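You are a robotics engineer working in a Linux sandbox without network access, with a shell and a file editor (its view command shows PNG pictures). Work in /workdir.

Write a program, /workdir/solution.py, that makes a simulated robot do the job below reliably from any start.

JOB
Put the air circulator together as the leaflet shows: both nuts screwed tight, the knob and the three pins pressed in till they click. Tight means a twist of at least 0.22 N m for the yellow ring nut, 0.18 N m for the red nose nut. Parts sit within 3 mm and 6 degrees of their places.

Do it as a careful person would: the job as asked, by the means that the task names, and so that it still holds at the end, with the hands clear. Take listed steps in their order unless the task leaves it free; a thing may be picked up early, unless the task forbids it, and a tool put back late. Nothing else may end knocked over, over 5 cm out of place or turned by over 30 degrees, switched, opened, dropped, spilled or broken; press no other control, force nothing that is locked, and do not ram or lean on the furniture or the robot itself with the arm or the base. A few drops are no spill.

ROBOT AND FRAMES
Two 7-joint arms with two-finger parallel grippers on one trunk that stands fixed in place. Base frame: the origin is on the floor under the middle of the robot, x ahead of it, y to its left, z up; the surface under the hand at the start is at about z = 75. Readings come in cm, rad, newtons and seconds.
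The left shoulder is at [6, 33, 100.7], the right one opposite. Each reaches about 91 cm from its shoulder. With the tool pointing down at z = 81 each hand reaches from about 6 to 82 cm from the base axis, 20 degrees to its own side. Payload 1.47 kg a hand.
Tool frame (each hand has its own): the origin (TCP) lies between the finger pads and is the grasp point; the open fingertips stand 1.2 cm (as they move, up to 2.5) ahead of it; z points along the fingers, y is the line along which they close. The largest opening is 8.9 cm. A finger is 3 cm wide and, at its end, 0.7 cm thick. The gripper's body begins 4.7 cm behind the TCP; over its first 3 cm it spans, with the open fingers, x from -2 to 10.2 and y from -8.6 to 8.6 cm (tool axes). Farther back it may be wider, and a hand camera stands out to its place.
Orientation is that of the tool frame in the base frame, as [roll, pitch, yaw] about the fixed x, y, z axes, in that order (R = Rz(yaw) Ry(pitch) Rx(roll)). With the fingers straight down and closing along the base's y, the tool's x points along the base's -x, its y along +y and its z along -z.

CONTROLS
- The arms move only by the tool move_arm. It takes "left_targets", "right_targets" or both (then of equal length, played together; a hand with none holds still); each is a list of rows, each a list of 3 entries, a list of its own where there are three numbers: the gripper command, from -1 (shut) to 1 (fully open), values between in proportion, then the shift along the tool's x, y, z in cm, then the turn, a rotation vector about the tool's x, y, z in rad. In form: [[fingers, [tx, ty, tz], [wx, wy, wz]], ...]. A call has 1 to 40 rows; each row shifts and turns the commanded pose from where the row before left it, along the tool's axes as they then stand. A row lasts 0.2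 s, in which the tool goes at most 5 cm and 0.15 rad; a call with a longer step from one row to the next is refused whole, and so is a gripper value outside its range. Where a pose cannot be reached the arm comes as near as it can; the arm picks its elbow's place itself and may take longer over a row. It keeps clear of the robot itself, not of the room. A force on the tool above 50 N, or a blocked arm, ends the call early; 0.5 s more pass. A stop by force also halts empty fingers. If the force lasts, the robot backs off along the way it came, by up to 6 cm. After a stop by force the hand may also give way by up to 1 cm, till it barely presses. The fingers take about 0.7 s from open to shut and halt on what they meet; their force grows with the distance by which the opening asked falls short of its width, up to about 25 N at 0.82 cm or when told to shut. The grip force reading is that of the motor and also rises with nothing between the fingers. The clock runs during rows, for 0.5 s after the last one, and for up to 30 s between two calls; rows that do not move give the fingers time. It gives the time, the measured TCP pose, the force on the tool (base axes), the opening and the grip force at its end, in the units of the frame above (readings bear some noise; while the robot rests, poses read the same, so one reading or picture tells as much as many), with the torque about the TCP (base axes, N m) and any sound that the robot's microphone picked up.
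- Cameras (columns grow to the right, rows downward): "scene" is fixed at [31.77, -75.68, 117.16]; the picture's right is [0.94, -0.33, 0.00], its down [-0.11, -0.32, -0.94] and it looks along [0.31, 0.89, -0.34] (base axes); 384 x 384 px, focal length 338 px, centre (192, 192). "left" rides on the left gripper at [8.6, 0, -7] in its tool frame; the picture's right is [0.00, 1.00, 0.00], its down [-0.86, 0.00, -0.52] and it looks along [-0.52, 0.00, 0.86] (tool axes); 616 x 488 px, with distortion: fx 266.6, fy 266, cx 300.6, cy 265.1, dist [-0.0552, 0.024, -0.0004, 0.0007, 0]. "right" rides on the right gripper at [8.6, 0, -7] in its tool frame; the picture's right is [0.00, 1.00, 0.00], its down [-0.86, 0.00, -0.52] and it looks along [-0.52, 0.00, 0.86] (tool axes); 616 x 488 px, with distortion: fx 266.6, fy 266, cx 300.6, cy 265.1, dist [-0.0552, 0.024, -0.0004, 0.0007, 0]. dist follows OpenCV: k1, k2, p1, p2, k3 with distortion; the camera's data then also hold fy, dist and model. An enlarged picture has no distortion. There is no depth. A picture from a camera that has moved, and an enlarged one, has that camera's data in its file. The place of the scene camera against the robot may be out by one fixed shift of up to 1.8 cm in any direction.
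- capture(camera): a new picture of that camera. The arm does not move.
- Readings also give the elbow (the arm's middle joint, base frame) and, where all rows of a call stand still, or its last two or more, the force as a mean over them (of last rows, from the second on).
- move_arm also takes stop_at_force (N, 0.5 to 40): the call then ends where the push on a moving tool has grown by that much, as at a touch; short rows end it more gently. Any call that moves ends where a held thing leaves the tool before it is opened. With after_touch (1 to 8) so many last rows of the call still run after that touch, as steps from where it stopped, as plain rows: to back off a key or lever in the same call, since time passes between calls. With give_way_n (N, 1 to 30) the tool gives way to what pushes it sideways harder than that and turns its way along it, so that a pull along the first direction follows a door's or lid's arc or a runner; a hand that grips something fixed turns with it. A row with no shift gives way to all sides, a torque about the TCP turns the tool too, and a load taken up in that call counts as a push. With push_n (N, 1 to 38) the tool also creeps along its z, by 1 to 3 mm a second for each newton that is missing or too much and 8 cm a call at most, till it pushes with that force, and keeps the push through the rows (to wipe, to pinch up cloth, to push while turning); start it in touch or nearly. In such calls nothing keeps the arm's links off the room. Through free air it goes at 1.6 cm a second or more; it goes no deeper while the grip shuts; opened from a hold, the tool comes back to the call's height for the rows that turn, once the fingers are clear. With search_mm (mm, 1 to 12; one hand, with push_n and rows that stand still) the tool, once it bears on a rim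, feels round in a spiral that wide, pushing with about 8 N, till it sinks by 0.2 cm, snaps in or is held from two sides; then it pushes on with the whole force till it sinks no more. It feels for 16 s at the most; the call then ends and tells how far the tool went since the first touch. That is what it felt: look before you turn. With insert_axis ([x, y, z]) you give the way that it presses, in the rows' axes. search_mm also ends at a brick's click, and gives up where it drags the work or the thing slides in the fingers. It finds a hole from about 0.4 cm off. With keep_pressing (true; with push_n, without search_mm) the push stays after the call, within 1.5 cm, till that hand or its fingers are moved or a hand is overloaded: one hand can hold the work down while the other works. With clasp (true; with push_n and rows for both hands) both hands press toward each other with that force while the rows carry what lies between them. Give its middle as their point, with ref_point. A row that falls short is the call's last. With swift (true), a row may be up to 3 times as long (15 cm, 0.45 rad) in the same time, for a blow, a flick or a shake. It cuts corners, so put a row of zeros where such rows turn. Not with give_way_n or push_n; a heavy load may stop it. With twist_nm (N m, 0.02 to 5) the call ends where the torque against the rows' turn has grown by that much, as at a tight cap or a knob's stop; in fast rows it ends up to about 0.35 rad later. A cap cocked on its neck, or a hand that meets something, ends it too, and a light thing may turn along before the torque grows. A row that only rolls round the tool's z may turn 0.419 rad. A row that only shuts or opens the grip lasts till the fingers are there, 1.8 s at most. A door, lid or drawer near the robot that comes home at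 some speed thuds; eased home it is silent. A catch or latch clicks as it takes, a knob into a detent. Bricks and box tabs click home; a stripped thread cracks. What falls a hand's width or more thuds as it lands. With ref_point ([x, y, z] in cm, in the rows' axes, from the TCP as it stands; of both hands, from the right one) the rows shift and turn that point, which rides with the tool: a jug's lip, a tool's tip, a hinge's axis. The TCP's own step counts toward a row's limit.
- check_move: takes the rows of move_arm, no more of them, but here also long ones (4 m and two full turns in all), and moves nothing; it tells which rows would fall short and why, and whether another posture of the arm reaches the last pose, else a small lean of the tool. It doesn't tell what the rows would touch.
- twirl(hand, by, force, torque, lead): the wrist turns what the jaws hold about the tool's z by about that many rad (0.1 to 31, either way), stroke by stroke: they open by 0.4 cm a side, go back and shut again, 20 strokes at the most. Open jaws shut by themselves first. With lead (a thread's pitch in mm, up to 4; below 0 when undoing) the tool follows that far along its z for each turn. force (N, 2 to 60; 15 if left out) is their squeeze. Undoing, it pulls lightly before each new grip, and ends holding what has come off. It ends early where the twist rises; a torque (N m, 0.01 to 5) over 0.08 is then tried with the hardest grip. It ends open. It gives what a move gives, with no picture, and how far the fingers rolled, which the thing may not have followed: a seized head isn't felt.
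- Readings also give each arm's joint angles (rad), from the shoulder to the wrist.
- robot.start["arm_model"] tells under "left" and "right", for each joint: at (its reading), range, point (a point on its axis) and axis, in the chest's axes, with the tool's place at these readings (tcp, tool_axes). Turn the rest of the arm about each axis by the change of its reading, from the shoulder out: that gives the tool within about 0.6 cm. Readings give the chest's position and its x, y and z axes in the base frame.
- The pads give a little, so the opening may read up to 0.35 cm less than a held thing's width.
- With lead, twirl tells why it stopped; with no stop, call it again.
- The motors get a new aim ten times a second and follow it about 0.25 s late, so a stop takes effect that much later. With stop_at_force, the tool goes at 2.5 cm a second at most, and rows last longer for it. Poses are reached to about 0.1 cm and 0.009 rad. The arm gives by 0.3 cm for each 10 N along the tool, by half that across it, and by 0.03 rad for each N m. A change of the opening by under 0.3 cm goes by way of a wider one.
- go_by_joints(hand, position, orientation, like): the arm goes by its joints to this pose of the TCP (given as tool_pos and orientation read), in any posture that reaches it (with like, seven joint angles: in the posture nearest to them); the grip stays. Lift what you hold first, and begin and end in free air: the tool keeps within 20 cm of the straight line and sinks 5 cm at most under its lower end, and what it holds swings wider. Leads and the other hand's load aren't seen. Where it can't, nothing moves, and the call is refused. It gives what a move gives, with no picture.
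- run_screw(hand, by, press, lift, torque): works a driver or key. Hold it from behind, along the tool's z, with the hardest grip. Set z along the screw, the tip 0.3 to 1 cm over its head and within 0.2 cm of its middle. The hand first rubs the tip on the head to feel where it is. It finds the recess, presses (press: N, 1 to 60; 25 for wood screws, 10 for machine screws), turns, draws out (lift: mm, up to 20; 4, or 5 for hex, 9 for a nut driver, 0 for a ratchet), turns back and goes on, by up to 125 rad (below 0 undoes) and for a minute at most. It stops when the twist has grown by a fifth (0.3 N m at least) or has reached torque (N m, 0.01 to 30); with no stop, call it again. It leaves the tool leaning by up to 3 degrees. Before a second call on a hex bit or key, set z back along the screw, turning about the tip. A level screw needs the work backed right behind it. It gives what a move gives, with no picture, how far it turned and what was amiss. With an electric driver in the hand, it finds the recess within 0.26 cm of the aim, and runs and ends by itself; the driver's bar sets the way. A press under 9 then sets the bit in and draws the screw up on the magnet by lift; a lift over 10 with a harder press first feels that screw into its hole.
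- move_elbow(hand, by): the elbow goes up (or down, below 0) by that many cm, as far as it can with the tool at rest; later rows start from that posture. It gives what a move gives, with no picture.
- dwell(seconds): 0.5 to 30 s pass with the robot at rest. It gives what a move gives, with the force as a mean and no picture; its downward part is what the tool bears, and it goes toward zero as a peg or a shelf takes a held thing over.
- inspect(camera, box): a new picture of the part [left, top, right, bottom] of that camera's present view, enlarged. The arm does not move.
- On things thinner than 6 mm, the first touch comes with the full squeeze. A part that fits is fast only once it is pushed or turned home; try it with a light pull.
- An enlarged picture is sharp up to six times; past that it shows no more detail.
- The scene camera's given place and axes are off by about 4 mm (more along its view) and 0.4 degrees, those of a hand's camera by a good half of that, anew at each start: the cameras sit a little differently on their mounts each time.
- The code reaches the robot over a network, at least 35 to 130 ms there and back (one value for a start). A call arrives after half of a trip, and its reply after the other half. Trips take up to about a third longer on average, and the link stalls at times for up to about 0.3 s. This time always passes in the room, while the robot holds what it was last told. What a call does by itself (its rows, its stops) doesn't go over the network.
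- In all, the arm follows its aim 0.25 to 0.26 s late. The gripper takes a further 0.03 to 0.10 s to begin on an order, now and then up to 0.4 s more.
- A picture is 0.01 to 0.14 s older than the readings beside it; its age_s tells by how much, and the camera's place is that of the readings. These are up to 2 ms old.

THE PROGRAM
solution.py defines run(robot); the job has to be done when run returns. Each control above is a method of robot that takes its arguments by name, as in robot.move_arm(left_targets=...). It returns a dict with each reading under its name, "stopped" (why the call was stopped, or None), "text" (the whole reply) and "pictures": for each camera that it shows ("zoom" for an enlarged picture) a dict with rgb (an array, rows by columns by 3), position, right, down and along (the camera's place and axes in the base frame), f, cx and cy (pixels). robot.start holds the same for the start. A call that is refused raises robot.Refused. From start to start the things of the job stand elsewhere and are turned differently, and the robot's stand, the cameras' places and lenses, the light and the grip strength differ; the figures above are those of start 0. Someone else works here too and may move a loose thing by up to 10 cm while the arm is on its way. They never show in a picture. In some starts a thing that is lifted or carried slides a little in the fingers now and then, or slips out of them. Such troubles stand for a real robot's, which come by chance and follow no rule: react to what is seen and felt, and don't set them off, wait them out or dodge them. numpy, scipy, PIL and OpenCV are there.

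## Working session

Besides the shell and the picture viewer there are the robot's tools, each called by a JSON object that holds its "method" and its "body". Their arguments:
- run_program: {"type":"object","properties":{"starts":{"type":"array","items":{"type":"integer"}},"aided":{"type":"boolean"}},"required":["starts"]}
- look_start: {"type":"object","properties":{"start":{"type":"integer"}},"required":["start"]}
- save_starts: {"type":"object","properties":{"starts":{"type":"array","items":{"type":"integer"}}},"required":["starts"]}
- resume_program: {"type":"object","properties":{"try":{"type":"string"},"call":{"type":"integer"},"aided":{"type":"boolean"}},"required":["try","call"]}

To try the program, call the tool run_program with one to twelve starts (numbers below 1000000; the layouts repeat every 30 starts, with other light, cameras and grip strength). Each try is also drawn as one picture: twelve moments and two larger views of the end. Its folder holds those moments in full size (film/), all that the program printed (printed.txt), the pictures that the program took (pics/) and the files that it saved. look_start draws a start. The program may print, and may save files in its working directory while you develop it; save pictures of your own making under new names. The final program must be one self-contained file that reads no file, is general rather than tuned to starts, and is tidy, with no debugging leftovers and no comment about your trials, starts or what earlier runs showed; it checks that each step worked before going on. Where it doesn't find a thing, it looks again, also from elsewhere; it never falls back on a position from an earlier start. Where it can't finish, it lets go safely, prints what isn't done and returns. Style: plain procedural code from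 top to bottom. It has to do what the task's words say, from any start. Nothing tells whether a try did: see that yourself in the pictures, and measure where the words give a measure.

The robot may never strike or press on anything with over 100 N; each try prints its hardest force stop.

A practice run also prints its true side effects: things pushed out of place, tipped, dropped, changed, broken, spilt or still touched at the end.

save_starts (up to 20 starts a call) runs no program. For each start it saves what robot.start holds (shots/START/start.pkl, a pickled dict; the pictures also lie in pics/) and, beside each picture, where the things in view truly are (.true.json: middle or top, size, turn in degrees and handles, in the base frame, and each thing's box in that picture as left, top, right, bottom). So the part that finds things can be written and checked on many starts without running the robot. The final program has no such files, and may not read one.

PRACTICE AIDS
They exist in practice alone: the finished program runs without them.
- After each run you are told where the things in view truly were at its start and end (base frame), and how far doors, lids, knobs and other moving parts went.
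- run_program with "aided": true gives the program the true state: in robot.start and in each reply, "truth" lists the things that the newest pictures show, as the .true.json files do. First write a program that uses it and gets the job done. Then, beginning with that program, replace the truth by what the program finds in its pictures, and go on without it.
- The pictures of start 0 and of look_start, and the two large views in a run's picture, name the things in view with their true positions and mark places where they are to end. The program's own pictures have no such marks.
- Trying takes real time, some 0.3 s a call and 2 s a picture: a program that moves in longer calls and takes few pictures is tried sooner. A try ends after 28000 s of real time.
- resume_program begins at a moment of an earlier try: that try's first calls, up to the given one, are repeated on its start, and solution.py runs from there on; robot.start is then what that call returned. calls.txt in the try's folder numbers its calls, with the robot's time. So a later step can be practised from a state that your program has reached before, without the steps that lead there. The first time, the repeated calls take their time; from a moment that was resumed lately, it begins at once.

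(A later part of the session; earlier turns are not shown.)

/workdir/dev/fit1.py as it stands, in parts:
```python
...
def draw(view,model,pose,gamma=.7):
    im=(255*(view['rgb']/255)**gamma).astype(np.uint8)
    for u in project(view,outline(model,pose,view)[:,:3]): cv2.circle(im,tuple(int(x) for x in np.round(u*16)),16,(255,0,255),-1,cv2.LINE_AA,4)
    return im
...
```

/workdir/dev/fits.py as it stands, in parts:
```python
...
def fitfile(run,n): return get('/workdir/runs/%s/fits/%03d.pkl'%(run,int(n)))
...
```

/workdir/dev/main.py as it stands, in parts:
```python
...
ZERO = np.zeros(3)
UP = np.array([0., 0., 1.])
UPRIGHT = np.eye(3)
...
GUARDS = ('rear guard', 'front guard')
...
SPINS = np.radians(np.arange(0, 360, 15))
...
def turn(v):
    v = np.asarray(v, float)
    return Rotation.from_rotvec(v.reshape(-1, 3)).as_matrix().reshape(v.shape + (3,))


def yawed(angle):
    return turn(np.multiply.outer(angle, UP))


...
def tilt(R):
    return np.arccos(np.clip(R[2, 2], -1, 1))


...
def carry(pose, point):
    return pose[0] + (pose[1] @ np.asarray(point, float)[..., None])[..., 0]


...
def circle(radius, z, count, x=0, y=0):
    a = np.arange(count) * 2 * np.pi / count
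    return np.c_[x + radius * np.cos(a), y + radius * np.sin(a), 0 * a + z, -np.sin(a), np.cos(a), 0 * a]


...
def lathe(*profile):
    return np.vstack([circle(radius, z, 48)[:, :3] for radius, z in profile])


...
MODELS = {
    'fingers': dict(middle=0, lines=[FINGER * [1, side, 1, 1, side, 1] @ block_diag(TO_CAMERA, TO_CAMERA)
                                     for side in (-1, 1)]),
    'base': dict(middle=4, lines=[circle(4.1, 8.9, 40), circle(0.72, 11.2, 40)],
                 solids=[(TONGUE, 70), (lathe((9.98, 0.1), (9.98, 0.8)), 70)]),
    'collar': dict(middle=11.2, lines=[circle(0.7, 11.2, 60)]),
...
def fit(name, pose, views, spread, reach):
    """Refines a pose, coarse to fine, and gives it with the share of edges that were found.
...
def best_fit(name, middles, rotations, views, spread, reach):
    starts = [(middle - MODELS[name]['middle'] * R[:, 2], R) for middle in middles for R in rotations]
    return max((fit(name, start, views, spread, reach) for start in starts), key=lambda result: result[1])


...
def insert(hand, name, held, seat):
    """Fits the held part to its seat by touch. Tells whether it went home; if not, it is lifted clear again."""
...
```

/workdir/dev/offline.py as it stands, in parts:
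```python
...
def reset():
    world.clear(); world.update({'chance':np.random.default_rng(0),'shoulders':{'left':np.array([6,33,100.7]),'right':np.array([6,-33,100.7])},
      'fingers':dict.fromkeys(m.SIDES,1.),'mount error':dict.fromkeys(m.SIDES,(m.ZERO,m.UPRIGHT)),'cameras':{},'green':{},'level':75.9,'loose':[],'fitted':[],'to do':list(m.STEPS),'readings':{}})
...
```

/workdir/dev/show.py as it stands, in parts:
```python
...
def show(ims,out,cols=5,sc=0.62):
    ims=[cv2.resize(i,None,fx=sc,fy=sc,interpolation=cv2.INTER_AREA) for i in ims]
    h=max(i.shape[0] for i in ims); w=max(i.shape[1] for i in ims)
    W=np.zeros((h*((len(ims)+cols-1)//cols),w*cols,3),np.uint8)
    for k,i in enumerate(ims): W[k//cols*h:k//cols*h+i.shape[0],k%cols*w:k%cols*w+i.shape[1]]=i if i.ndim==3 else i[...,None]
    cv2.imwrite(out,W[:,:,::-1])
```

View /tmp/a.png

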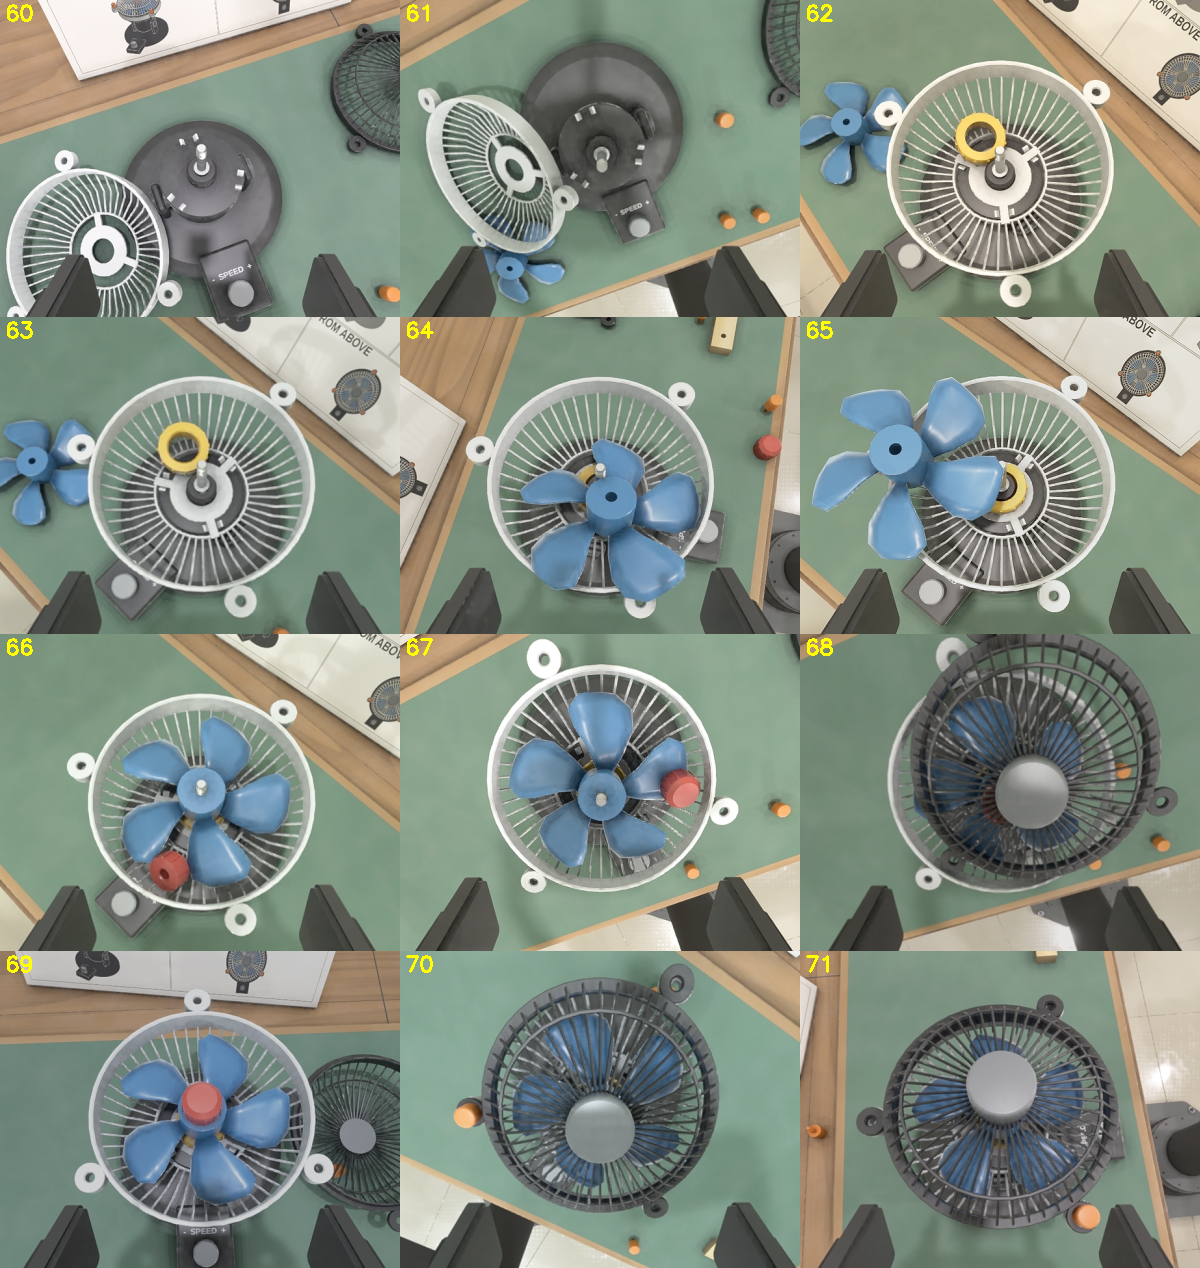

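```bash
cd /workdir; python3 - <<'E'
import glob,re,numpy as np
num=lambda s:[float(x) for x in s.split()]
n={}
for f in sorted(glob.glob('runs/02[2679]_*/log.txt')+glob.glob('runs/030_*/log.txt')):
    L=open(f).read().split('\n')
    for i,l in enumerate(L):
        m=re.search(r'> insert (\w+) ([a-z ]+) \[[^]]*\] \[([^]]*)\]',l)
        if m:
            n[m[2]]=n.get(m[2],0)+1
            for k in L[i+1:i+4]:
                if 'left the tool' in k:
                    p=num(re.search(r'\[([^]]*)\]',k)[1]); s=num(m[3]); p0=num(re.search(r'\[([^]]*)\]',[x for x in L[i-4:i] if 'move_' in x][-1])[1])
                    print(f[5:16],m[2].ljust(11),'dist from start %.0f, to seat %.0f'%(np.hypot(p[0]-p0[0],p[1]-p0[1]),np.hypot(p[0]-s[0],p[1]-s[1])), re.search(r'move_ . (\d+)',k)[1], re.search(r'STOP\d+',k)[0])
print(n)
E
W=200 dev/lg 030_start68 208 600 | grep -n "STOP\|heard\|fit_guard front guard score" | sed 's/moved \[[^]]*\] //; s/J[-0-9.,]* //' | cut -c1-150 | head -14
```

```text
026_start10 ring nut    dist from start 0, to seat 41 20 STOP3
026_start15 ring nut    dist from start 21, to seat 23 19 STOP11
026_start9/ nose nut    dist from start 12, to seat 32 19 STOP8
026_start9/ pin         dist from start 30, to seat 5 16 STOP15
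026_start9/ pin         dist from start 6, to seat 8 40 STOP25
027_start10 impeller    dist from start 4, to seat 20 15 STOP8
027_start10 pin         dist from start 19, to seat 20 18 STOP11
027_start14 pin         dist from start 32, to seat 1 15 STOP15
027_start14 pin         dist from start 13, to seat 2 12 STOP12
027_start31 impeller    dist from start 9, to seat 14 15 STOP9
027_start31 front guard dist from start 14, to seat 16 16 STOP11
027_start33 impeller    dist from start 3, to seat 18 14 STOP7
027_start33 front guard dist from start 8, to seat 31 18 STOP7
027_start33 pin         dist from start 30, to seat 3 15 STOP15
029_start14 front guard dist from start 4, to seat 26 17 STOP7
029_start35 rear guard  dist from start 7, to seat 23 16 STOP7
029_start35 pin         dist from start 45, to seat 5 21 STOP20
029_start37 impeller    dist from start 9, to seat 13 15 STOP10
029_start38 impeller    dist from start 4, to seat 17 14 STOP7
029_start43 front guard dist from start 7, to seat 33 19 STOP8
029_start43 pin         dist from start 13, to seat 17 17 STOP11
{'knob': 48, 'rear guard': 50, 'ring nut': 45, 'impeller': 46, 'nose nut': 39, 'front guard': 40, 'pin': 138}
16: 219 719.1 fit#40 fit_guard front guard score 0.32 [69.73 11.11 88.39] tilt 0.1 yaw 0.5 | err [-0.78 2.42 0.19] yaw 1 tilt 6
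18: 219 719.1 fit#42 fit_guard front guard score 0.31 [69.73 11.13 88.4] tilt 0.2 yaw -0.6 | err [-0.77 2.46 0.2] yaw 1 tilt 6
33: 234 747.7 fit#45 fit_guard front guard score 0.03 [89.74 -5.89 76.01] tilt 0.2 yaw 105.1 | err [19.24 -14.56 -12.19] yaw 1 tilt 6
35: 234 747.7 fit#47 fit_guard front guard score 0.03 [89.78 -5.86 76.03] tilt 0.1 yaw 50.2 | err [19.27 -14.54 -12.17] yaw 1 tilt 6
40: 240 771.8 fit#48 fit_guard front guard score 0.08 [90.32 25.44 75.97] tilt 0.5 yaw 105.1 | err [19.8 16.77 -12.23] yaw 1 tilt 6
42: 240 771.8 fit#50 fit_guard front guard score 0.08 [90.35 25.41 76.04] tilt 1.1 yaw -14.8 | err [19.79 16.74 -12.16] yaw 1 tilt 6
59: 267 823.9 fit#51 fit_guard front guard score 0.08 [91.52 26.63 75.8] tilt 0.6 yaw 90.0 | err [21. 17.96 -12.4] yaw 1 tilt 6
61: 267 823.9 fit#53 fit_guard front guard score 0.07 [91.52 26.6 75.79] tilt 0.6 yaw -14.5 | err [20.99 17.93 -12.41] yaw 1 tilt 6
66: 273 844.0 fit#54 fit_guard front guard score 0.04 [90.46 -2.76 75.94] tilt 0.2 yaw 60.0 | err [19.95 -11.44 -12.26] yaw 1 tilt 6
68: 273 844.0 fit#56 fit_guard front guard score 0.05 [90.41 -2.81 75.92] tilt 0.2 yaw 55.7 | err [19.92 -11.49 -12.28] yaw 1 tilt 6
75: 279 865.4 fit#57 fit_guard front guard score 0.33 [69.71 11.13 88.38] tilt 0.1 yaw 0.4 | err [-0.8 2.46 0.18] yaw 1 tilt 6
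77: 279 865.4 fit#59 fit_guard front guard score 0.33 [69.71 11.14 88.37] tilt 0.1 yaw 0.4 | err [-0.8 2.46 0.17] yaw 1 tilt 6
93: 295 905.7 fit#62 fit_guard front guard score 0.03 [89.85 -5.45 75.88] tilt 0.4 yaw 60.1 | err [19.36 -14.12 -12.32] yaw 1 tilt 6
95: 295 905.7 fit#64 fit_guard front guard score 0.03 [89.87 -5.46 75.87] tilt 0.4 yaw -59.9 | err [19.38 -14.13 -12.33] yaw 1 tilt 6
```

```bash
cd /workdir; cat > /tmp/t6.py <<'E'
import sys,re; sys.path.insert(0,'/workdir/dev')
from fits import *
from main import *
reset()
MODELS.update({'rear guard hub': dict(middle=0.28, lines=[circle(1.44,.28,30),circle(2.99,.28,40),circle(4.21,.28,30)]),
 'front guard hub': dict(middle=4.6, lines=[circle(2.15,5.42,30)], solids=[(lathe((2.19, 3.9), (2.19, 5.39)), 50)]),
 'impeller hub': MODELS['impeller']})
def askew(name,middle,views):
    hub=MODELS[name+' hub']['middle']
    t=time.time()
    middles=middle+(hub-MODELS[name]['middle'])*UP+np.mgrid[-6:7:2,-6:7:2,0:4:2.5].reshape(3,-1).T
    pose,sc=best_fit(name+' hub',middles,[UPRIGHT],views,[.7,.7,.8,.2,.2,0],1.4)
    print('   hub',pose[0],'tilt %.0f sc %.2f'%(np.degrees(tilt(pose[1])),sc),'%.1fs'%(time.time()-t))
    if name in GUARDS:
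        R=pose[1]@turn([ZERO,*yawed(SPINS[::4])@[.15,0,0]])
        res=max((fit(name,(carry(pose,hub*UP)-hub*r[:,2],r),views,[.3,.3,.3,.1,.1,.02],1.4) for r in R),key=lambda x:x[1])
        pose,sc=res
        print('   body',pose[0],'tilt %.0f sc %.2f'%(np.degrees(tilt(pose[1])),sc),'%.1fs'%(time.time()-t))
    return pose,sc
ims=[]
for s,n,name,mid in [(60,17,'rear guard',None),(61,15,'rear guard',None),(68,40,'front guard',None),(69,39,'front guard',None),(64,0,'impeller',(69.9,10.9,90.1)),(65,0,'impeller',(69.9,11.2,90.1)),(68,45,'front guard',None),(60,20,'rear guard',None)]:
    run='030_start%d'%s
    if not n: n=re.search(r'fit#(\d+) track_fan',open(f'/workdir/runs/{run}/log.txt').read().split('HOOK DROP')[1])[1]
    f=fitfile(run,n); mid=np.array(mid) if mid else f['start'][0]+MODELS[name]['middle']*UP
    print(s,name,mid,f['truth'][1:])
    pose,sc=askew(name,mid,f['views'])
    ims.append(cv2.resize(draw(f['views'][0],name,pose),None,fx=.52,fy=.52,interpolation=cv2.INTER_AREA))
show(ims,'/tmp/a.png',4,1)
E
python3 /tmp/t6.py
```

```text
60 rear guard [64.24 25.26 77.9 ] (array([64.28, 24.67, 74.  ]), 110.0, 16)
   hub [64.48 24.14 77.09] tilt 15 sc 0.87 6.7s
   body [64.48 24.13 77.16] tilt 16 sc 0.61 7.9s
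61 rear guard [66.75 22.89 77.9 ] (array([67.82, 17.97, 72.4 ]), 12.0, 29)
   hub [67.7  16.99 78.43] tilt 29 sc 0.78 6.7s
   body [67.71 17.01 78.49] tilt 29 sc 0.57 7.9s
68 front guard [69.76 11.1  91.1 ] (array([70.5 ,  8.68, 88.2 ]), 1.0, 6)
   hub [70.91  8.32 89.49] tilt 8 sc 0.66 6.8s
   body [70.81  8.39 89.46] tilt 6 sc 0.69 7.8s
69 front guard [61.8  15.72 91.1 ] (array([59.91, -3.71, 75.9 ]), 6.0, 180)
   hub [60.17 11.62 88.35] tilt 10 sc 0.41 6.7s
   body [60.3  12.39 88.27] tilt 7 sc 0.18 7.6s
64 impeller [69.9 10.9 90.1] (array([69.9, 10.9, 84.9]), 0.0, 0)
   hub [68.39 13.56 87.83] tilt 17 sc 0.81 6.3s
65 impeller [69.9 11.2 90.1] (array([69.9, 11.2, 84.9]), 0.0, 0)
   hub [65.92 17.25 89.57] tilt 4 sc 0.80 6.7s
68 front guard [89.5  -5.94 77.9 ] (array([70.5 ,  8.68, 88.2 ]), 1.0, 6)
   hub [92.74  0.77 78.5 ] tilt 8 sc 0.18 6.6s
   body [92.15  1.17 78.55] tilt 9 sc 0.10 7.6s
60 rear guard [ 86.2  -12.15  77.9 ] (array([64.28, 24.67, 74.  ]), 110.0, 16)
   hub [ 92.07 -10.3   77.87] tilt 2 sc 0.21 7.2s
   body [ 92.06 -10.32  77.86] tilt 2 sc 0.11 8.5s
```

```bash
cd /workdir; ls; ls dev; wc -l dev/main.py; cat /tmp/t6.py
```

```text
dev
pics
runs
shots
solution.py
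start0
tr.py
__pycache__
build.sh
cal.py
data.py
data2.py
dbg.py
find1.py
fit0.py
fit1.py
fits.py
hook_drop.py
hook_flip.py
hook_flip2.py
hook_flip3.py
lg
lib0.py
main.py
main_022.py
main_025.py
main_027.py
main_029.py
meas.py
models.py
mont.py
offline.py
plantest.py
refit.py
show.py
sm
stats.py
t1.py
t2.py
t3.py
tune.py
1377 dev/main.py
import sys,re; sys.path.insert(0,'/workdir/dev')
from fits import *
from main import *
reset()
MODELS.update({'rear guard hub': dict(middle=0.28, lines=[circle(1.44,.28,30),circle(2.99,.28,40),circle(4.21,.28,30)]),
 'front guard hub': dict(middle=4.6, lines=[circle(2.15,5.42,30)], solids=[(lathe((2.19, 3.9), (2.19, 5.39)), 50)]),
 'impeller hub': MODELS['impeller']})
def askew(name,middle,views):
    hub=MODELS[name+' hub']['middle']
    t=time.time()
    middles=middle+(hub-MODELS[name]['middle'])*UP+np.mgrid[-6:7:2,-6:7:2,0:4:2.5].reshape(3,-1).T
    pose,sc=best_fit(name+' hub',middles,[UPRIGHT],views,[.7,.7,.8,.2,.2,0],1.4)
    print('   hub',pose[0],'tilt %.0f sc %.2f'%(np.degrees(tilt(pose[1])),sc),'%.1fs'%(time.time()-t))
    if name in GUARDS:
        R=pose[1]@turn([ZERO,*yawed(SPINS[::4])@[.15,0,0]])
        res=max((fit(name,(carry(pose,hub*UP)-hub*r[:,2],r),views,[.3,.3,.3,.1,.1,.02],1.4) for r in R),key=lambda x:x[1])
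        pose,sc=res
        print('   body',pose[0],'tilt %.0f sc %.2f'%(np.degrees(tilt(pose[1])),sc),'%.1fs'%(time.time()-t))
    return pose,sc
ims=[]
for s,n,name,mid in [(60,17,'rear guard',None),(61,15,'rear guard',None),(68,40,'front guard',None),(69,39,'front guard',None),(64,0,'impeller',(69.9,10.9,90.1)),(65,0,'impeller',(69.9,11.2,90.1)),(68,45,'front guard',None),(60,20,'rear guard',None)]:
    run='030_start%d'%s
    if not n: n=re.search(r'fit#(\d+) track_fan',open(f'/workdir/runs/{run}/log.txt').read().split('HOOK DROP')[1])[1]
    f=fitfile(run,n); mid=np.array(mid) if mid else f['start'][0]+MODELS[name]['middle']*UP
    print(s,name,mid,f['truth'][1:])
    pose,sc=askew(name,mid,f['views'])
    ims.append(cv2.resize(draw(f['views'][0],name,pose),None,fx=.52,fy=.52,interpolation=cv2.INTER_AREA))
show(ims,'/tmp/a.png',4,1)
```

```bash
cd /workdir; sed -n 1,480p dev/main.py
```

```text
"""Puts the air circulator together in the order of its leaflet.

The hand cameras chart the table by colour; wire models fitted to the edges in close pictures then give each pose.
For every part a hand and a grip are chosen that suit both the place where it lies and its seat. The part is measured
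again in the hand, fitted by touch, and looked at once it is let go.

Lengths are in cm. A pose is a pair (position, rotation matrix). A part has its origin in the middle of its foot and
its z along its axis; a guard has an ear on its x. The base has its origin under the shaft and its knob towards -x.
"""
import cv2
import numpy as np
from numpy.linalg import norm
from scipy.linalg import block_diag
from scipy.ndimage import gaussian_filter
from scipy.spatial.transform import Rotation

SIDES = {'left': 1, 'right': -1}
ZERO = np.zeros(3)
UP = np.array([0., 0., 1.])
UPRIGHT = np.eye(3)
FLIP = np.diag([1., -1., -1.])
BOARD_THICKNESS = 0.9
EARS = [10.07 * np.array([np.cos(a), np.sin(a), 0]) for a in np.radians([120, 0, -120])]
STEM = np.array([-12.17, 0, 0])

# size, height: bounding cylinder. width, band: thickness and heights of what the fingers take, rim: its distance from
# the axis. floors: heights for the fingertips. seat: height of the foot over what carries it. entry, hover: heights
# over the seat of the first contact and of free air. push, searches: force (N) and search widths (mm) of the presses
# that help it home. slack: how high over the seat it may seem to stop. thread, twist: way down and final twist (N m)
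# of a nut.
PARTS = {
    'knob': dict(size=1.4, height=1.75, width=2.7, band=(0, 1.5), floors=(0.3, 0.6),
                 seat=2.0, entry=1.15, hover=2.8, push=24, searches=[4], slack=0.6, snaps=True),
    'rear guard': dict(size=11.3, height=4.55, width=0.45, band=(3.2, 4.55), floors=(3.3,), rim=8.82,
                       seat=9.0, entry=1.6, hover=8.2, searches=[], slack=0.48),
    'ring nut': dict(size=2.3, height=1.4, width=4.45, band=(0, 1.35), floors=(0.2,),
                     seat=10.0, entry=0.6, hover=7.2, push=8, searches=[4], slack=0.3, thread=0.7, twist=0.33),
    'impeller': dict(size=7.6, height=2.95, width=3.65, band=(1.5, 2.95), floors=(1.75,),
                     seat=11.2, entry=4.3, hover=6.0, push=8, searches=[0, 4], slack=0.3),
    'nose nut': dict(size=1.5, height=1.9, width=2.9, band=(0, 1.45), floors=(0.3, 0.6),
                     seat=14.9, entry=0.6, hover=2.3, push=8, searches=[4], slack=0.3, thread=0.7, twist=0.3),
    'front guard': dict(size=11.3, height=5.45, width=4.35, band=(3.9, 5.35), floors=(4.1,),
                        seat=4.2, entry=0.4, hover=2.5, push=8, searches=[4], slack=0.3),
    'pin': dict(size=0.8, height=2.6, width=1.58, band=(1.06, 2.45), floors=(0.2, 0.7, 1.25, 1.6),
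                seat=-0.42, entry=1.15, hover=3.0, push=18, searches=[4], slack=0.6, snaps=True),
}
STEPS = [(name, 0) for name in PARTS] + [('pin', 1), ('pin', 2)]
GUARDS = ('rear guard', 'front guard')

# The small parts, with their colours (the knob is merely bright) and the leans in which they may be put down.
SMALL = {'knob': (None, (0.5, np.pi / 2, np.pi)), 'ring nut': ('yellow', (0.5, np.pi / 2, np.pi)),
         'nose nut': ('red', (0.5, np.pi / 2, np.pi)), 'pin': ('orange', (np.pi / 2, np.pi))}

# What the hands must miss on the fan, as upright tubes: x, y, inner radius, outer radius, top.
TUBES = {
    'base': [(0, 0, 0, r, z) for r, z in ((10, 0.8), (8.3, 1.6), (4.2, 9.4), (1.2, 11.2), (0.35, 15.5))]
            + [(0, -5, 0, 2.2, 8), (0, 5, 0, 2.2, 8), (-11.7, 0, 0, 3.2, 2), (-13.6, -1.95, 0, 1.5, 2),
               (-13.6, 1.95, 0, 1.5, 2), (STEM[0], 0, 0, 0.3, 3.15)],
    'knob': [(0, 0, 0, 1.4, 1.75)],
    'rear guard': [(0, 0, 6, 9.05, 4.55)] + [(x, y, 0, 1.2, 4.55) for x, y, _ in EARS],
    'ring nut': [(0, 0, 0, 2.3, 1.4)],
    'impeller': [(0, 0, 0, 7.6, 1.6), (0, 0, 0, 1.9, 3)],
    'nose nut': [(0, 0, 0, 1.5, 1.9)],
    'front guard': [(0, 0, 0, r, z) for r, z in ((9.05, 1.15), (8.8, 1.7), (8.4, 2.3), (7.8, 3), (7.1, 4), (2.2, 5.5))]
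                   + [(x, y, 0, 1.15, 0.72) for x, y, _ in EARS],
    'pin': [(0, 0, 0, 0.8, 2.6)],
}

# Tones (log red/green, log blue/green, brightness) relative to the green of the board.
COLOURS = {
    'green': [(0, 0, 0), (0, 0, -0.2)],
    'wood': [(0.44, -0.16, 0.02), (0.41, -0.14, 0.09), (0.47, -0.2, -0.15)],
    'rack': [(0.35, -0.16, 0.19)],
    'floor': [(0.27, 0.03, 0.15)],
    'pale': [(0.2, 0.14, 0.27), (0.2, 0.14, 0.1)],
    'black': [(0.2, 0.13, -0.12), (0.19, 0.12, -0.45)],
    'blue': [(-0.17, 0.41, 0.06), (0.05, 0.31, 0.19), (-0.17, 0.41, -0.2)],
    'red': [(0.94, 0, -0.15), (0.78, 0.08, 0.09), (0.58, 0.12, 0.2), (0.7, -0.02, 0)],
    'orange': [(0.72, -0.6, -0.1), (0.66, -0.43, 0.04), (0.58, -0.25, 0.13)],
    'yellow': [(0.4, -0.77, 0), (0.38, -0.52, 0.15), (0.32, -0.36, 0.24)],
}
CELL = 0.25
GRID = np.stack(np.meshgrid(np.arange(25, 110, CELL), np.arange(-80, 80, CELL), indexing='ij'), -1)
SCAN = np.linspace(-1, 1, 41)
SPINS = np.radians(np.arange(0, 360, 15))
AIM_ERROR = 0.08
LONGEST_STRETCH = 64.3
UPRIGHT_REACH = 68
ATTEMPTS = 14

# Poses of the left hand as x, y, z, azimuth, lean; the right hand mirrors them.
REST = (36, 42, 108, -0.6, 0.8)
REST_POSTURE = [-0.1, -1.05, -0.5, 2.65, 0.3, 1.0, -1.1]
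SURVEY = [(50, 32, 105, 0, 0.56), (48, 8, 104, -0.1, 0.8)]
SECOND_SURVEY = [(60, 24, 104, -1.05, 0.52), (52, 4, 104, 0.87, 0.44)]

world = {}


# ---------------------------------------------------------------- geometry

def unit(v):
    return v / (norm(v, axis=-1, keepdims=True) + 1e-9)


def turn(v):
    v = np.asarray(v, float)
    return Rotation.from_rotvec(v.reshape(-1, 3)).as_matrix().reshape(v.shape + (3,))


def yawed(angle):
    return turn(np.multiply.outer(angle, UP))


def rotvec(R):
    return Rotation.from_matrix(R).as_rotvec()


def wrap(angle):
    return (angle + np.pi) % (2 * np.pi) - np.pi


def tilt(R):
    return np.arccos(np.clip(R[2, 2], -1, 1))


def heading(R):
    return np.arctan2(R[1, 0], R[0, 0])


def leaning(azimuth, lean):
    """Tool orientation with the camera towards the azimuth and the fingers leaning that way from straight down."""
    return yawed(azimuth) @ turn(np.multiply.outer(lean, [0, -1, 0])) @ FLIP


def carry(pose, point):
    return pose[0] + (pose[1] @ np.asarray(point, float)[..., None])[..., 0]


def compose(a, b):
    return carry(a, b[0]), a[1] @ b[1]


def inverse(pose):
    return -pose[1].T @ pose[0], pose[1].T


def raised(pose, by):
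    return pose[0] + by * UP, pose[1]


def cell(points):
    index = np.round((np.asarray(points)[..., :2] - GRID[0, 0]) / CELL).astype(int)
    return tuple(np.clip(index[..., k], 0, GRID.shape[k] - 1) for k in (0, 1))


# ---------------------------------------------------------------- wire models: rows of a point and its tangent

def line(a, b, count):
    a, b = np.array(a, float), np.array(b, float)
    return np.c_[np.linspace(a, b, count), np.tile(unit(b - a), (count, 1))]


def circle(radius, z, count, x=0, y=0):
    a = np.arange(count) * 2 * np.pi / count
    return np.c_[x + radius * np.cos(a), y + radius * np.sin(a), 0 * a + z, -np.sin(a), np.cos(a), 0 * a]


def ear_circles(radius, z, count):
    return [circle(radius, z, count, x, y) for x, y, _ in EARS]


def mouth(outer, inner):
    return [circle(outer, 0, 42), circle(inner, outer - inner, 18)]


def lathe(*profile):
    return np.vstack([circle(radius, z, 48)[:, :3] for radius, z in profile])


FINGER = np.vstack([line([1.1, 4.44, 1.13], [-1.1, 4.45, 1.13], 14), line([-1.3, 4.37, 0.93], [-1.3, 4.36, -2.07], 14),
                    line([1.52, 4.69, 1.03], [1.52, 5.04, 1.03], 10), line([1.45, 5.2, 0.93], [1.45, 5.2, 0.23], 6),
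                    line([1, 5.6, -0.07], [1, 5.64, -2.07], 14)])
REAR_EARS = ear_circles(1.16, 4.54, 20) + ear_circles(0.33, 4.54, 12)
FRONT_EARS = ear_circles(1.12, 0.72, 20) + ear_circles(0.44, 0.72, 12)
TO_CAMERA = turn([0, -0.547, 0]) @ FLIP
TONGUE = np.array([(x, side * y, z) for side in (-1, 1) for x, y, z in (
    (-14.8, 2.9, 0.1), (-14.55, 3.14, 0.1), (-9.5, 3.14, 0.1), (-14.8, 2.9, 1.7), (-14.55, 3.14, 1.7),
    (-9.5, 3.14, 1.7), (-14.55, 2.9, 1.95), (-9.5, 2.9, 1.95))])

# lines, under: edges seen from above and from below. solids: convex bodies, the nearest first, with the number of
# points on each outline.
MODELS = {
    'fingers': dict(middle=0, lines=[FINGER * [1, side, 1, 1, side, 1] @ block_diag(TO_CAMERA, TO_CAMERA)
                                     for side in (-1, 1)]),
    'base': dict(middle=4, lines=[circle(4.1, 8.9, 40), circle(0.72, 11.2, 40)],
                 solids=[(TONGUE, 70), (lathe((9.98, 0.1), (9.98, 0.8)), 70)]),
    'collar': dict(middle=11.2, lines=[circle(0.7, 11.2, 60)]),
    'knob': dict(middle=0.9, lines=[circle(1.2, 1.72, 30)], under=mouth(0.49, 0.31),
                 solids=[(lathe((1.35, 0), (1.35, 1.5), (1.2, 1.72)), 70)]),
    'rear guard': dict(middle=2, lines=[circle(9.02, 4.55, 80), circle(8.62, 4.55, 40), circle(1.44, 0.28, 30),
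                                        circle(2.99, 0.28, 40), circle(4.21, 0.28, 30), *REAR_EARS]),
    'rear guard ears': dict(middle=2, lines=REAR_EARS),
    'ring nut': dict(middle=0.7, lines=[circle(1.43, 1.39, 40)], under=mouth(1.55, 1.42),
                     solids=[(lathe((2.27, -0.05), (2.27, 1.33)), 70)]),
    'impeller': dict(middle=3, lines=[circle(1.89, 2.92, 60), circle(0.4, 2.95, 30)]),
    'nose nut': dict(middle=1, lines=[circle(1.1, 1.88, 30)], under=mouth(0.56, 0.43),
                     solids=[(lathe((1.46, -0.05), (1.46, 1.4), (1.1, 1.88)), 70)]),
    'front guard': dict(middle=2, lines=[circle(7.03, 3.25, 30), *FRONT_EARS],
                        solids=[(lathe((2.19, 3.9), (2.19, 5.39)), 50), (lathe((9.02, 0.4), (9.02, 1.1)), 80)]),
    'front guard ears': dict(middle=2, lines=FRONT_EARS),
    'pin': dict(middle=1.85, lines=[circle(0.7, 2.57, 20)], under=[circle(0.17, 0, 24)],
                solids=[(lathe((0.78, 1.12), (0.78, 2.42), (0.7, 2.57)), 60),
                        (lathe((0.17, 0), (0.3, 0.4), (0.3, 1.05)), 30)]),
}
MODELS.update({name + ' foot': dict(middle=0, lines=[], under=MODELS[name]['under']) for name in SMALL})


# ---------------------------------------------------------------- the robot and its shape

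def call(control, **arguments):
    try:
        reply = getattr(world['robot'], control)(**arguments)
    except world['robot'].Refused as refusal:
        return {'stopped': f'refused: {refusal}'}
    if 'left_tool_pos' in reply:
        world['readings'] = reply
    world['clicks'] += 'heard: snap' in reply['text']
    return reply


def reading(hand, name):
    return np.array(world['readings'][f'{hand}_{name}'], float)


def tool(hand):
    return reading(hand, 'tool_pos'), Rotation.from_euler('xyz', reading(hand, 'orientation')).as_matrix()


def station(hand, x, y, z, azimuth, lean):
    return np.array([x, y * SIDES[hand], z], float), leaning(azimuth * SIDES[hand], lean)


def bearing(hand, points):
    way = points - world['shoulders'][hand]
    return np.arctan2(way[..., 1], way[..., 0])


def span(hand, points):
    return norm(points[..., :2] - world['shoulders'][hand][:2], axis=-1)


def nearest_hand(point):
    return min(SIDES, key=lambda hand: span(hand, point))


def stretch(hand, pose):
    """Distance from the shoulder to the wrist joint."""
    z = pose[1][..., 2]
    way = pose[0] - 24.7 * z - world['shoulders'][hand]
    return np.hypot((way * z).sum(-1), norm(np.cross(way, z), axis=-1) - 7.6)


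def swing_and_roll(hand, pose):
    """Splits an orientation into the swing of the fingers from straight down and the roll from the arm's bearing."""
    z = pose[1][..., 2]
    swing = unit(np.cross(z, UP)) * np.arccos(np.clip(-z[..., 2:], -1, 1))
    plumb = turn(-swing) @ pose[1]
    return swing, wrap(np.arctan2(plumb[..., 1, 0], plumb[..., 0, 0]) - bearing(hand, pose[0]))


def fingertip(width):
    """How far the fingertips stand ahead of the TCP at this opening."""
    return np.sqrt(5.5 ** 2 - (width / 2 - 0.9) ** 2) - 2.974


def knuckle(width):
    return np.array([0, 5.2 + 0.36 * width, 1.9 * fingertip(width) - 9])


def gripper(width, stroke=0):
    """Balls (x, y, z, radius) in the tool frame that cover the hand, also as it shuts by the stroke, and the wrist."""
    half, end = width / 2, fingertip(width)
    profile = [(0, 0), (0.7, 0), (0, 1), (1.2, 1.2), (1.2, 3), (-stroke / 2, end - fingertip(width - stroke))]
    side = [(x, half + y, end - back, 0) for x in np.linspace(-1.5, 1.5, 5) for y, back in profile]
    side += [(*point, 1.3) for point in np.linspace([0, half + 1.2, end - 4], knuckle(width) - [0, 0.7, 0], 3)]
    side += [(0.4, 3, -7.3, 2.9), (0, 2, -12, 4.1)]
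    middle = [(0.4, 0, -7.3, 2.9), (-4, 0, -9, 2.3), (-4, 0, -11, 2.3), (9.2, 0, -8.2, 2.8), (6, 0, -11, 2.2),
              (0, 0, -17, 5), (0, 0, -25, 6.5)]
    return np.vstack([side, np.array(side) * [1, -1, 1, 1], middle])


def arm(hand, poses, balls):
    """Middles and radii of the balls at each of the poses, with two more for the forearm."""
    p, R = poses
    wrist = p - 24.7 * R[..., 2]
    forearm = wrist[..., None, :] + unit(world['shoulders'][hand] - wrist)[..., None, :] * [[8], [18]]
    middles = p[..., None, :] + balls[:, :3] @ np.swapaxes(R, -1, -2)
    return np.concatenate([middles, forearm], -2).astype(np.float32), np.r_[balls[:, 3], 6.5, 6].astype(np.float32)


# ---------------------------------------------------------------- what stands in the way

def fan_tubes(base):
    for name, pose in [('base', (ZERO, UPRIGHT))] + world['fitted']:
        for x, y, inner, outer, top in TUBES[name]:
            x, y, top = carry(compose(base, pose), (x, y, top))
            yield x, y, inner, outer, top


def obstacles(points):
    """Yields for each obstacle its level distance from the points and the height of its top."""
    tubes = [(p[0], p[1], 0, PARTS[name]['size'], p[2] + PARTS[name]['height']) for name, p in world['loose']]
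    for x, y, inner, outer, top in np.float32(tubes + list(fan_tubes(world['base']))):
        r = np.hypot(points[..., 0] - x, points[..., 1] - y)
        yield np.maximum(np.maximum(inner - r, r - outer), 0), top
    cells = cell(points)
    for distance, height in world['areas']:
        yield distance[cells], world['level'] + height


def clearance(hand, poses, balls):
    """For each tool pose, a cost for what the arm comes near, and how far it has to rise to pass over everything."""
    points, radii = arm(hand, poses, balls)
    bottoms = points[..., 2] - radii
    cost, rise = 0, np.maximum(world['level'] + 6.5 - bottoms, 0).max(-1)
    for distance, top in obstacles(points):
        gap = (np.hypot(distance, np.maximum(points[..., 2] - top, 0)) - radii).min(-1)
        cost += np.where(gap > 0.08, 1.2 * np.exp(-abs(gap) / 0.6), np.inf)
        rise = np.maximum(rise, np.where(distance < radii + 2, top + 2 - bottoms, 0).max(-1))
    return cost, rise


def awkwardness(hand, poses, balls, lift=0):
    """A cost for each tool pose; infinite where the arm would touch something or can't reach it, also when lifted."""
    longest = np.maximum(stretch(hand, poses), stretch(hand, raised(poses, lift)))
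    roll = abs(swing_and_roll(hand, poses)[1])
    resting = station(next(other for other in SIDES if other != hand), *REST)[0]
    apart = np.minimum(*[norm(poses[0] - back * poses[1][..., 2] - resting, axis=-1) for back in (5, 22)])
    possible = (longest < LONGEST_STRETCH) & (stretch(hand, poses) > 24) & (roll < 2.5) & (apart > 20)
    possible &= poses[1][..., 2, 2] < -0.4
    cost = np.where(possible, 0.015 * np.maximum(longest - 57, 0) ** 2 + 0.08 * roll ** 2, np.inf)
    poses = poses[0][possible], poses[1][possible]
    nearness, rise = clearance(hand, poses, balls)
    cost[possible] += nearness + 2 * np.maximum(stretch(hand, raised(poses, rise[:, None])) - LONGEST_STRETCH, 0)
    return cost


# ---------------------------------------------------------------- moving

def play(hand, steps, **options):
    rows = [[world['fingers'][hand], np.asarray(shift).tolist(), np.asarray(spin).tolist()] for shift, spin in steps]
    return call('move_arm', **{hand + '_targets': rows}, **options)


def set_fingers(hand, width):
    world['fingers'][hand] = float(np.clip(width / 8.9 * 2 - 1, -1, 1))


def work_fingers(hand, width):
    set_fingers(hand, width)
    play(hand, [(ZERO, ZERO)])


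def holds(hand, width):
    return max(width - 0.45, 0.08) < reading(hand, 'grip_width') < width + 0.45


def glide(hand, poses, step=4., **options):
    """Moves the tool in straight lines through the poses; tells whether nothing stopped it."""
    p, R = tool(hand)
    steps = []
    for q, Q in poses:
        spin = rotvec(R.T @ Q)
        count = int(max(norm(q - p) / step, norm(spin) / 0.145)) + 1
        for _ in range(count):
            steps.append((R.T @ (q - p) / count, spin / count))
            R = R @ turn(spin / count)
        p = q
    return not any(play(hand, steps[first:first + 40], **options)['stopped'] for first in range(0, len(steps), 40))


def feel(hand, shift, force):
    """Moves slowly by the shift; tells whether the tool got there without meeting that force."""
    p, R = tool(hand)
    return glide(hand, [(p + shift, R)], step=0.4, stop_at_force=force)


def settle(hand, goal, point=ZERO, within=0.05):
    """Corrects the tool until this point of its frame is where the goal wants it."""
    for _ in range(7):
        miss = carry(goal, point) - carry(tool(hand), point)
        if norm(miss[:2]) < within and abs(miss[2]) < 0.12 and norm(rotvec(goal[1].T @ tool(hand)[1])) < 0.012:
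            return True
        if not glide(hand, [goal], step=0.5, stop_at_force=5):
            return False
    return norm(carry(goal, point) - carry(tool(hand), point)) < 0.3


def route(hand, goal, balls):
    """Poses from here to the goal: straight up, over everything in the way, and straight down."""
    here = tool(hand)
    (swing, roll), (last_swing, last_roll) = swing_and_roll(hand, here), swing_and_roll(hand, goal)
    wrist = SIDES[hand] * reading(hand, 'joint angles')[6]
    roll = wrist + wrap(roll - wrist)
    turning = abs(last_roll - roll) + norm(last_swing - swing)
    if norm(goal[0][:2] - here[0][:2]) < 0.6 and turning < 0.06:
        return [goal]
    share = np.linspace(0, 1, int(max(norm(goal[0] - here[0]) / 3, turning / 0.12)) + 2)
    p = here[0] + np.outer(share, goal[0] - here[0])
    R = turn(swing + np.outer(share, last_swing - swing)) @ leaning(
        bearing(hand, p) + roll + share * (last_roll - roll), 0)
    for _ in range(3):
        excess = np.maximum(stretch(hand, (p, R)) - LONGEST_STRETCH, 0)[1:-1, None]
        p[1:-1, :2] += excess * unit(world['shoulders'][hand][:2] - p[1:-1, :2])
        needed = p[:, 2] + clearance(hand, (p, R), balls)[1]
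        p[:, 2] = (needed - 1.5 * np.maximum(abs(np.subtract.outer(range(len(p)), range(len(p)))) - 1, 0)).max(1)
        p[[0, -1], 2] = needed[[0, -1]]
    return list(zip(p, R)) + [goal]


def travel(hand, goal, load=()):
    """Takes the hand, with the balls of its load, through free air to the goal; tells whether it arrived."""
    balls = np.vstack([gripper(max(reading(hand, 'grip_width'), 4.45 * (world['fingers'][hand] + 1))), *load])
    for attempt in range(4):
        if attempt == 2 and glide(hand, route(hand, station(hand, *REST), balls)):
            take_rest_posture(hand)
        if not glide(hand, route(hand, goal, balls)):
            return False
        if norm(tool(hand)[0] - goal[0]) < 0.6 and norm(rotvec(goal[1].T @ tool(hand)[1])) < 0.05:
            return True
    return False


def take_rest_posture(hand):
    p, R = station(hand, *REST)
    call('go_by_joints', hand=hand, position=p.tolist(), orientation=Rotation.from_matrix(R).as_euler('xyz').tolist(),
         like=REST_POSTURE)


def park(*hands):
    for hand in hands:
        rest = station(hand, *REST)
        if norm(tool(hand)[0] - rest[0]) > 1:
            travel(hand, rest)
        if abs(reading(hand, 'joint angles')[0] - REST_POSTURE[0]) > 0.45:
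            take_rest_posture(hand)
        if reading(hand, 'grip_width') < 8.5:
            work_fingers(hand, 8.9)


def make_way(hand):
    park(*[other for other in SIDES if other != hand])


# ---------------------------------------------------------------- pictures

def tones(rgb):
    logs = np.log(rgb.astype(np.float32) + 8)
    return np.stack([logs[..., 0] - logs[..., 1], logs[..., 2] - logs[..., 1], 0.4 * logs.mean(-1)], -1)


def sample(image, pixels):
    pixels = pixels.astype(np.float32)
    return cv2.remap(image, pixels[..., 0], pixels[..., 1], cv2.INTER_LINEAR, borderMode=cv2.BORDER_REPLICATE)


def project(view, points):
    rays = (points - view['eye']) @ view['axes'].T @ view['lens'].T
    return rays[..., :2] / np.maximum(rays[..., 2:], 0.1)


def cover(mask, view, points):
    cv2.fillConvexPoly(mask, cv2.convexHull(np.round(project(view, points)).astype(np.int32)), 1)


def remount(view):
    """Moves the camera of the view from its given place to where it really sits on the hand."""
    error = compose(compose(view['tool'], world['mount error'][view['hand']]), inverse(view['tool']))
    view.update(eye=carry(error, view['eye']), axes=view['axes'] @ error[1].T)
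```

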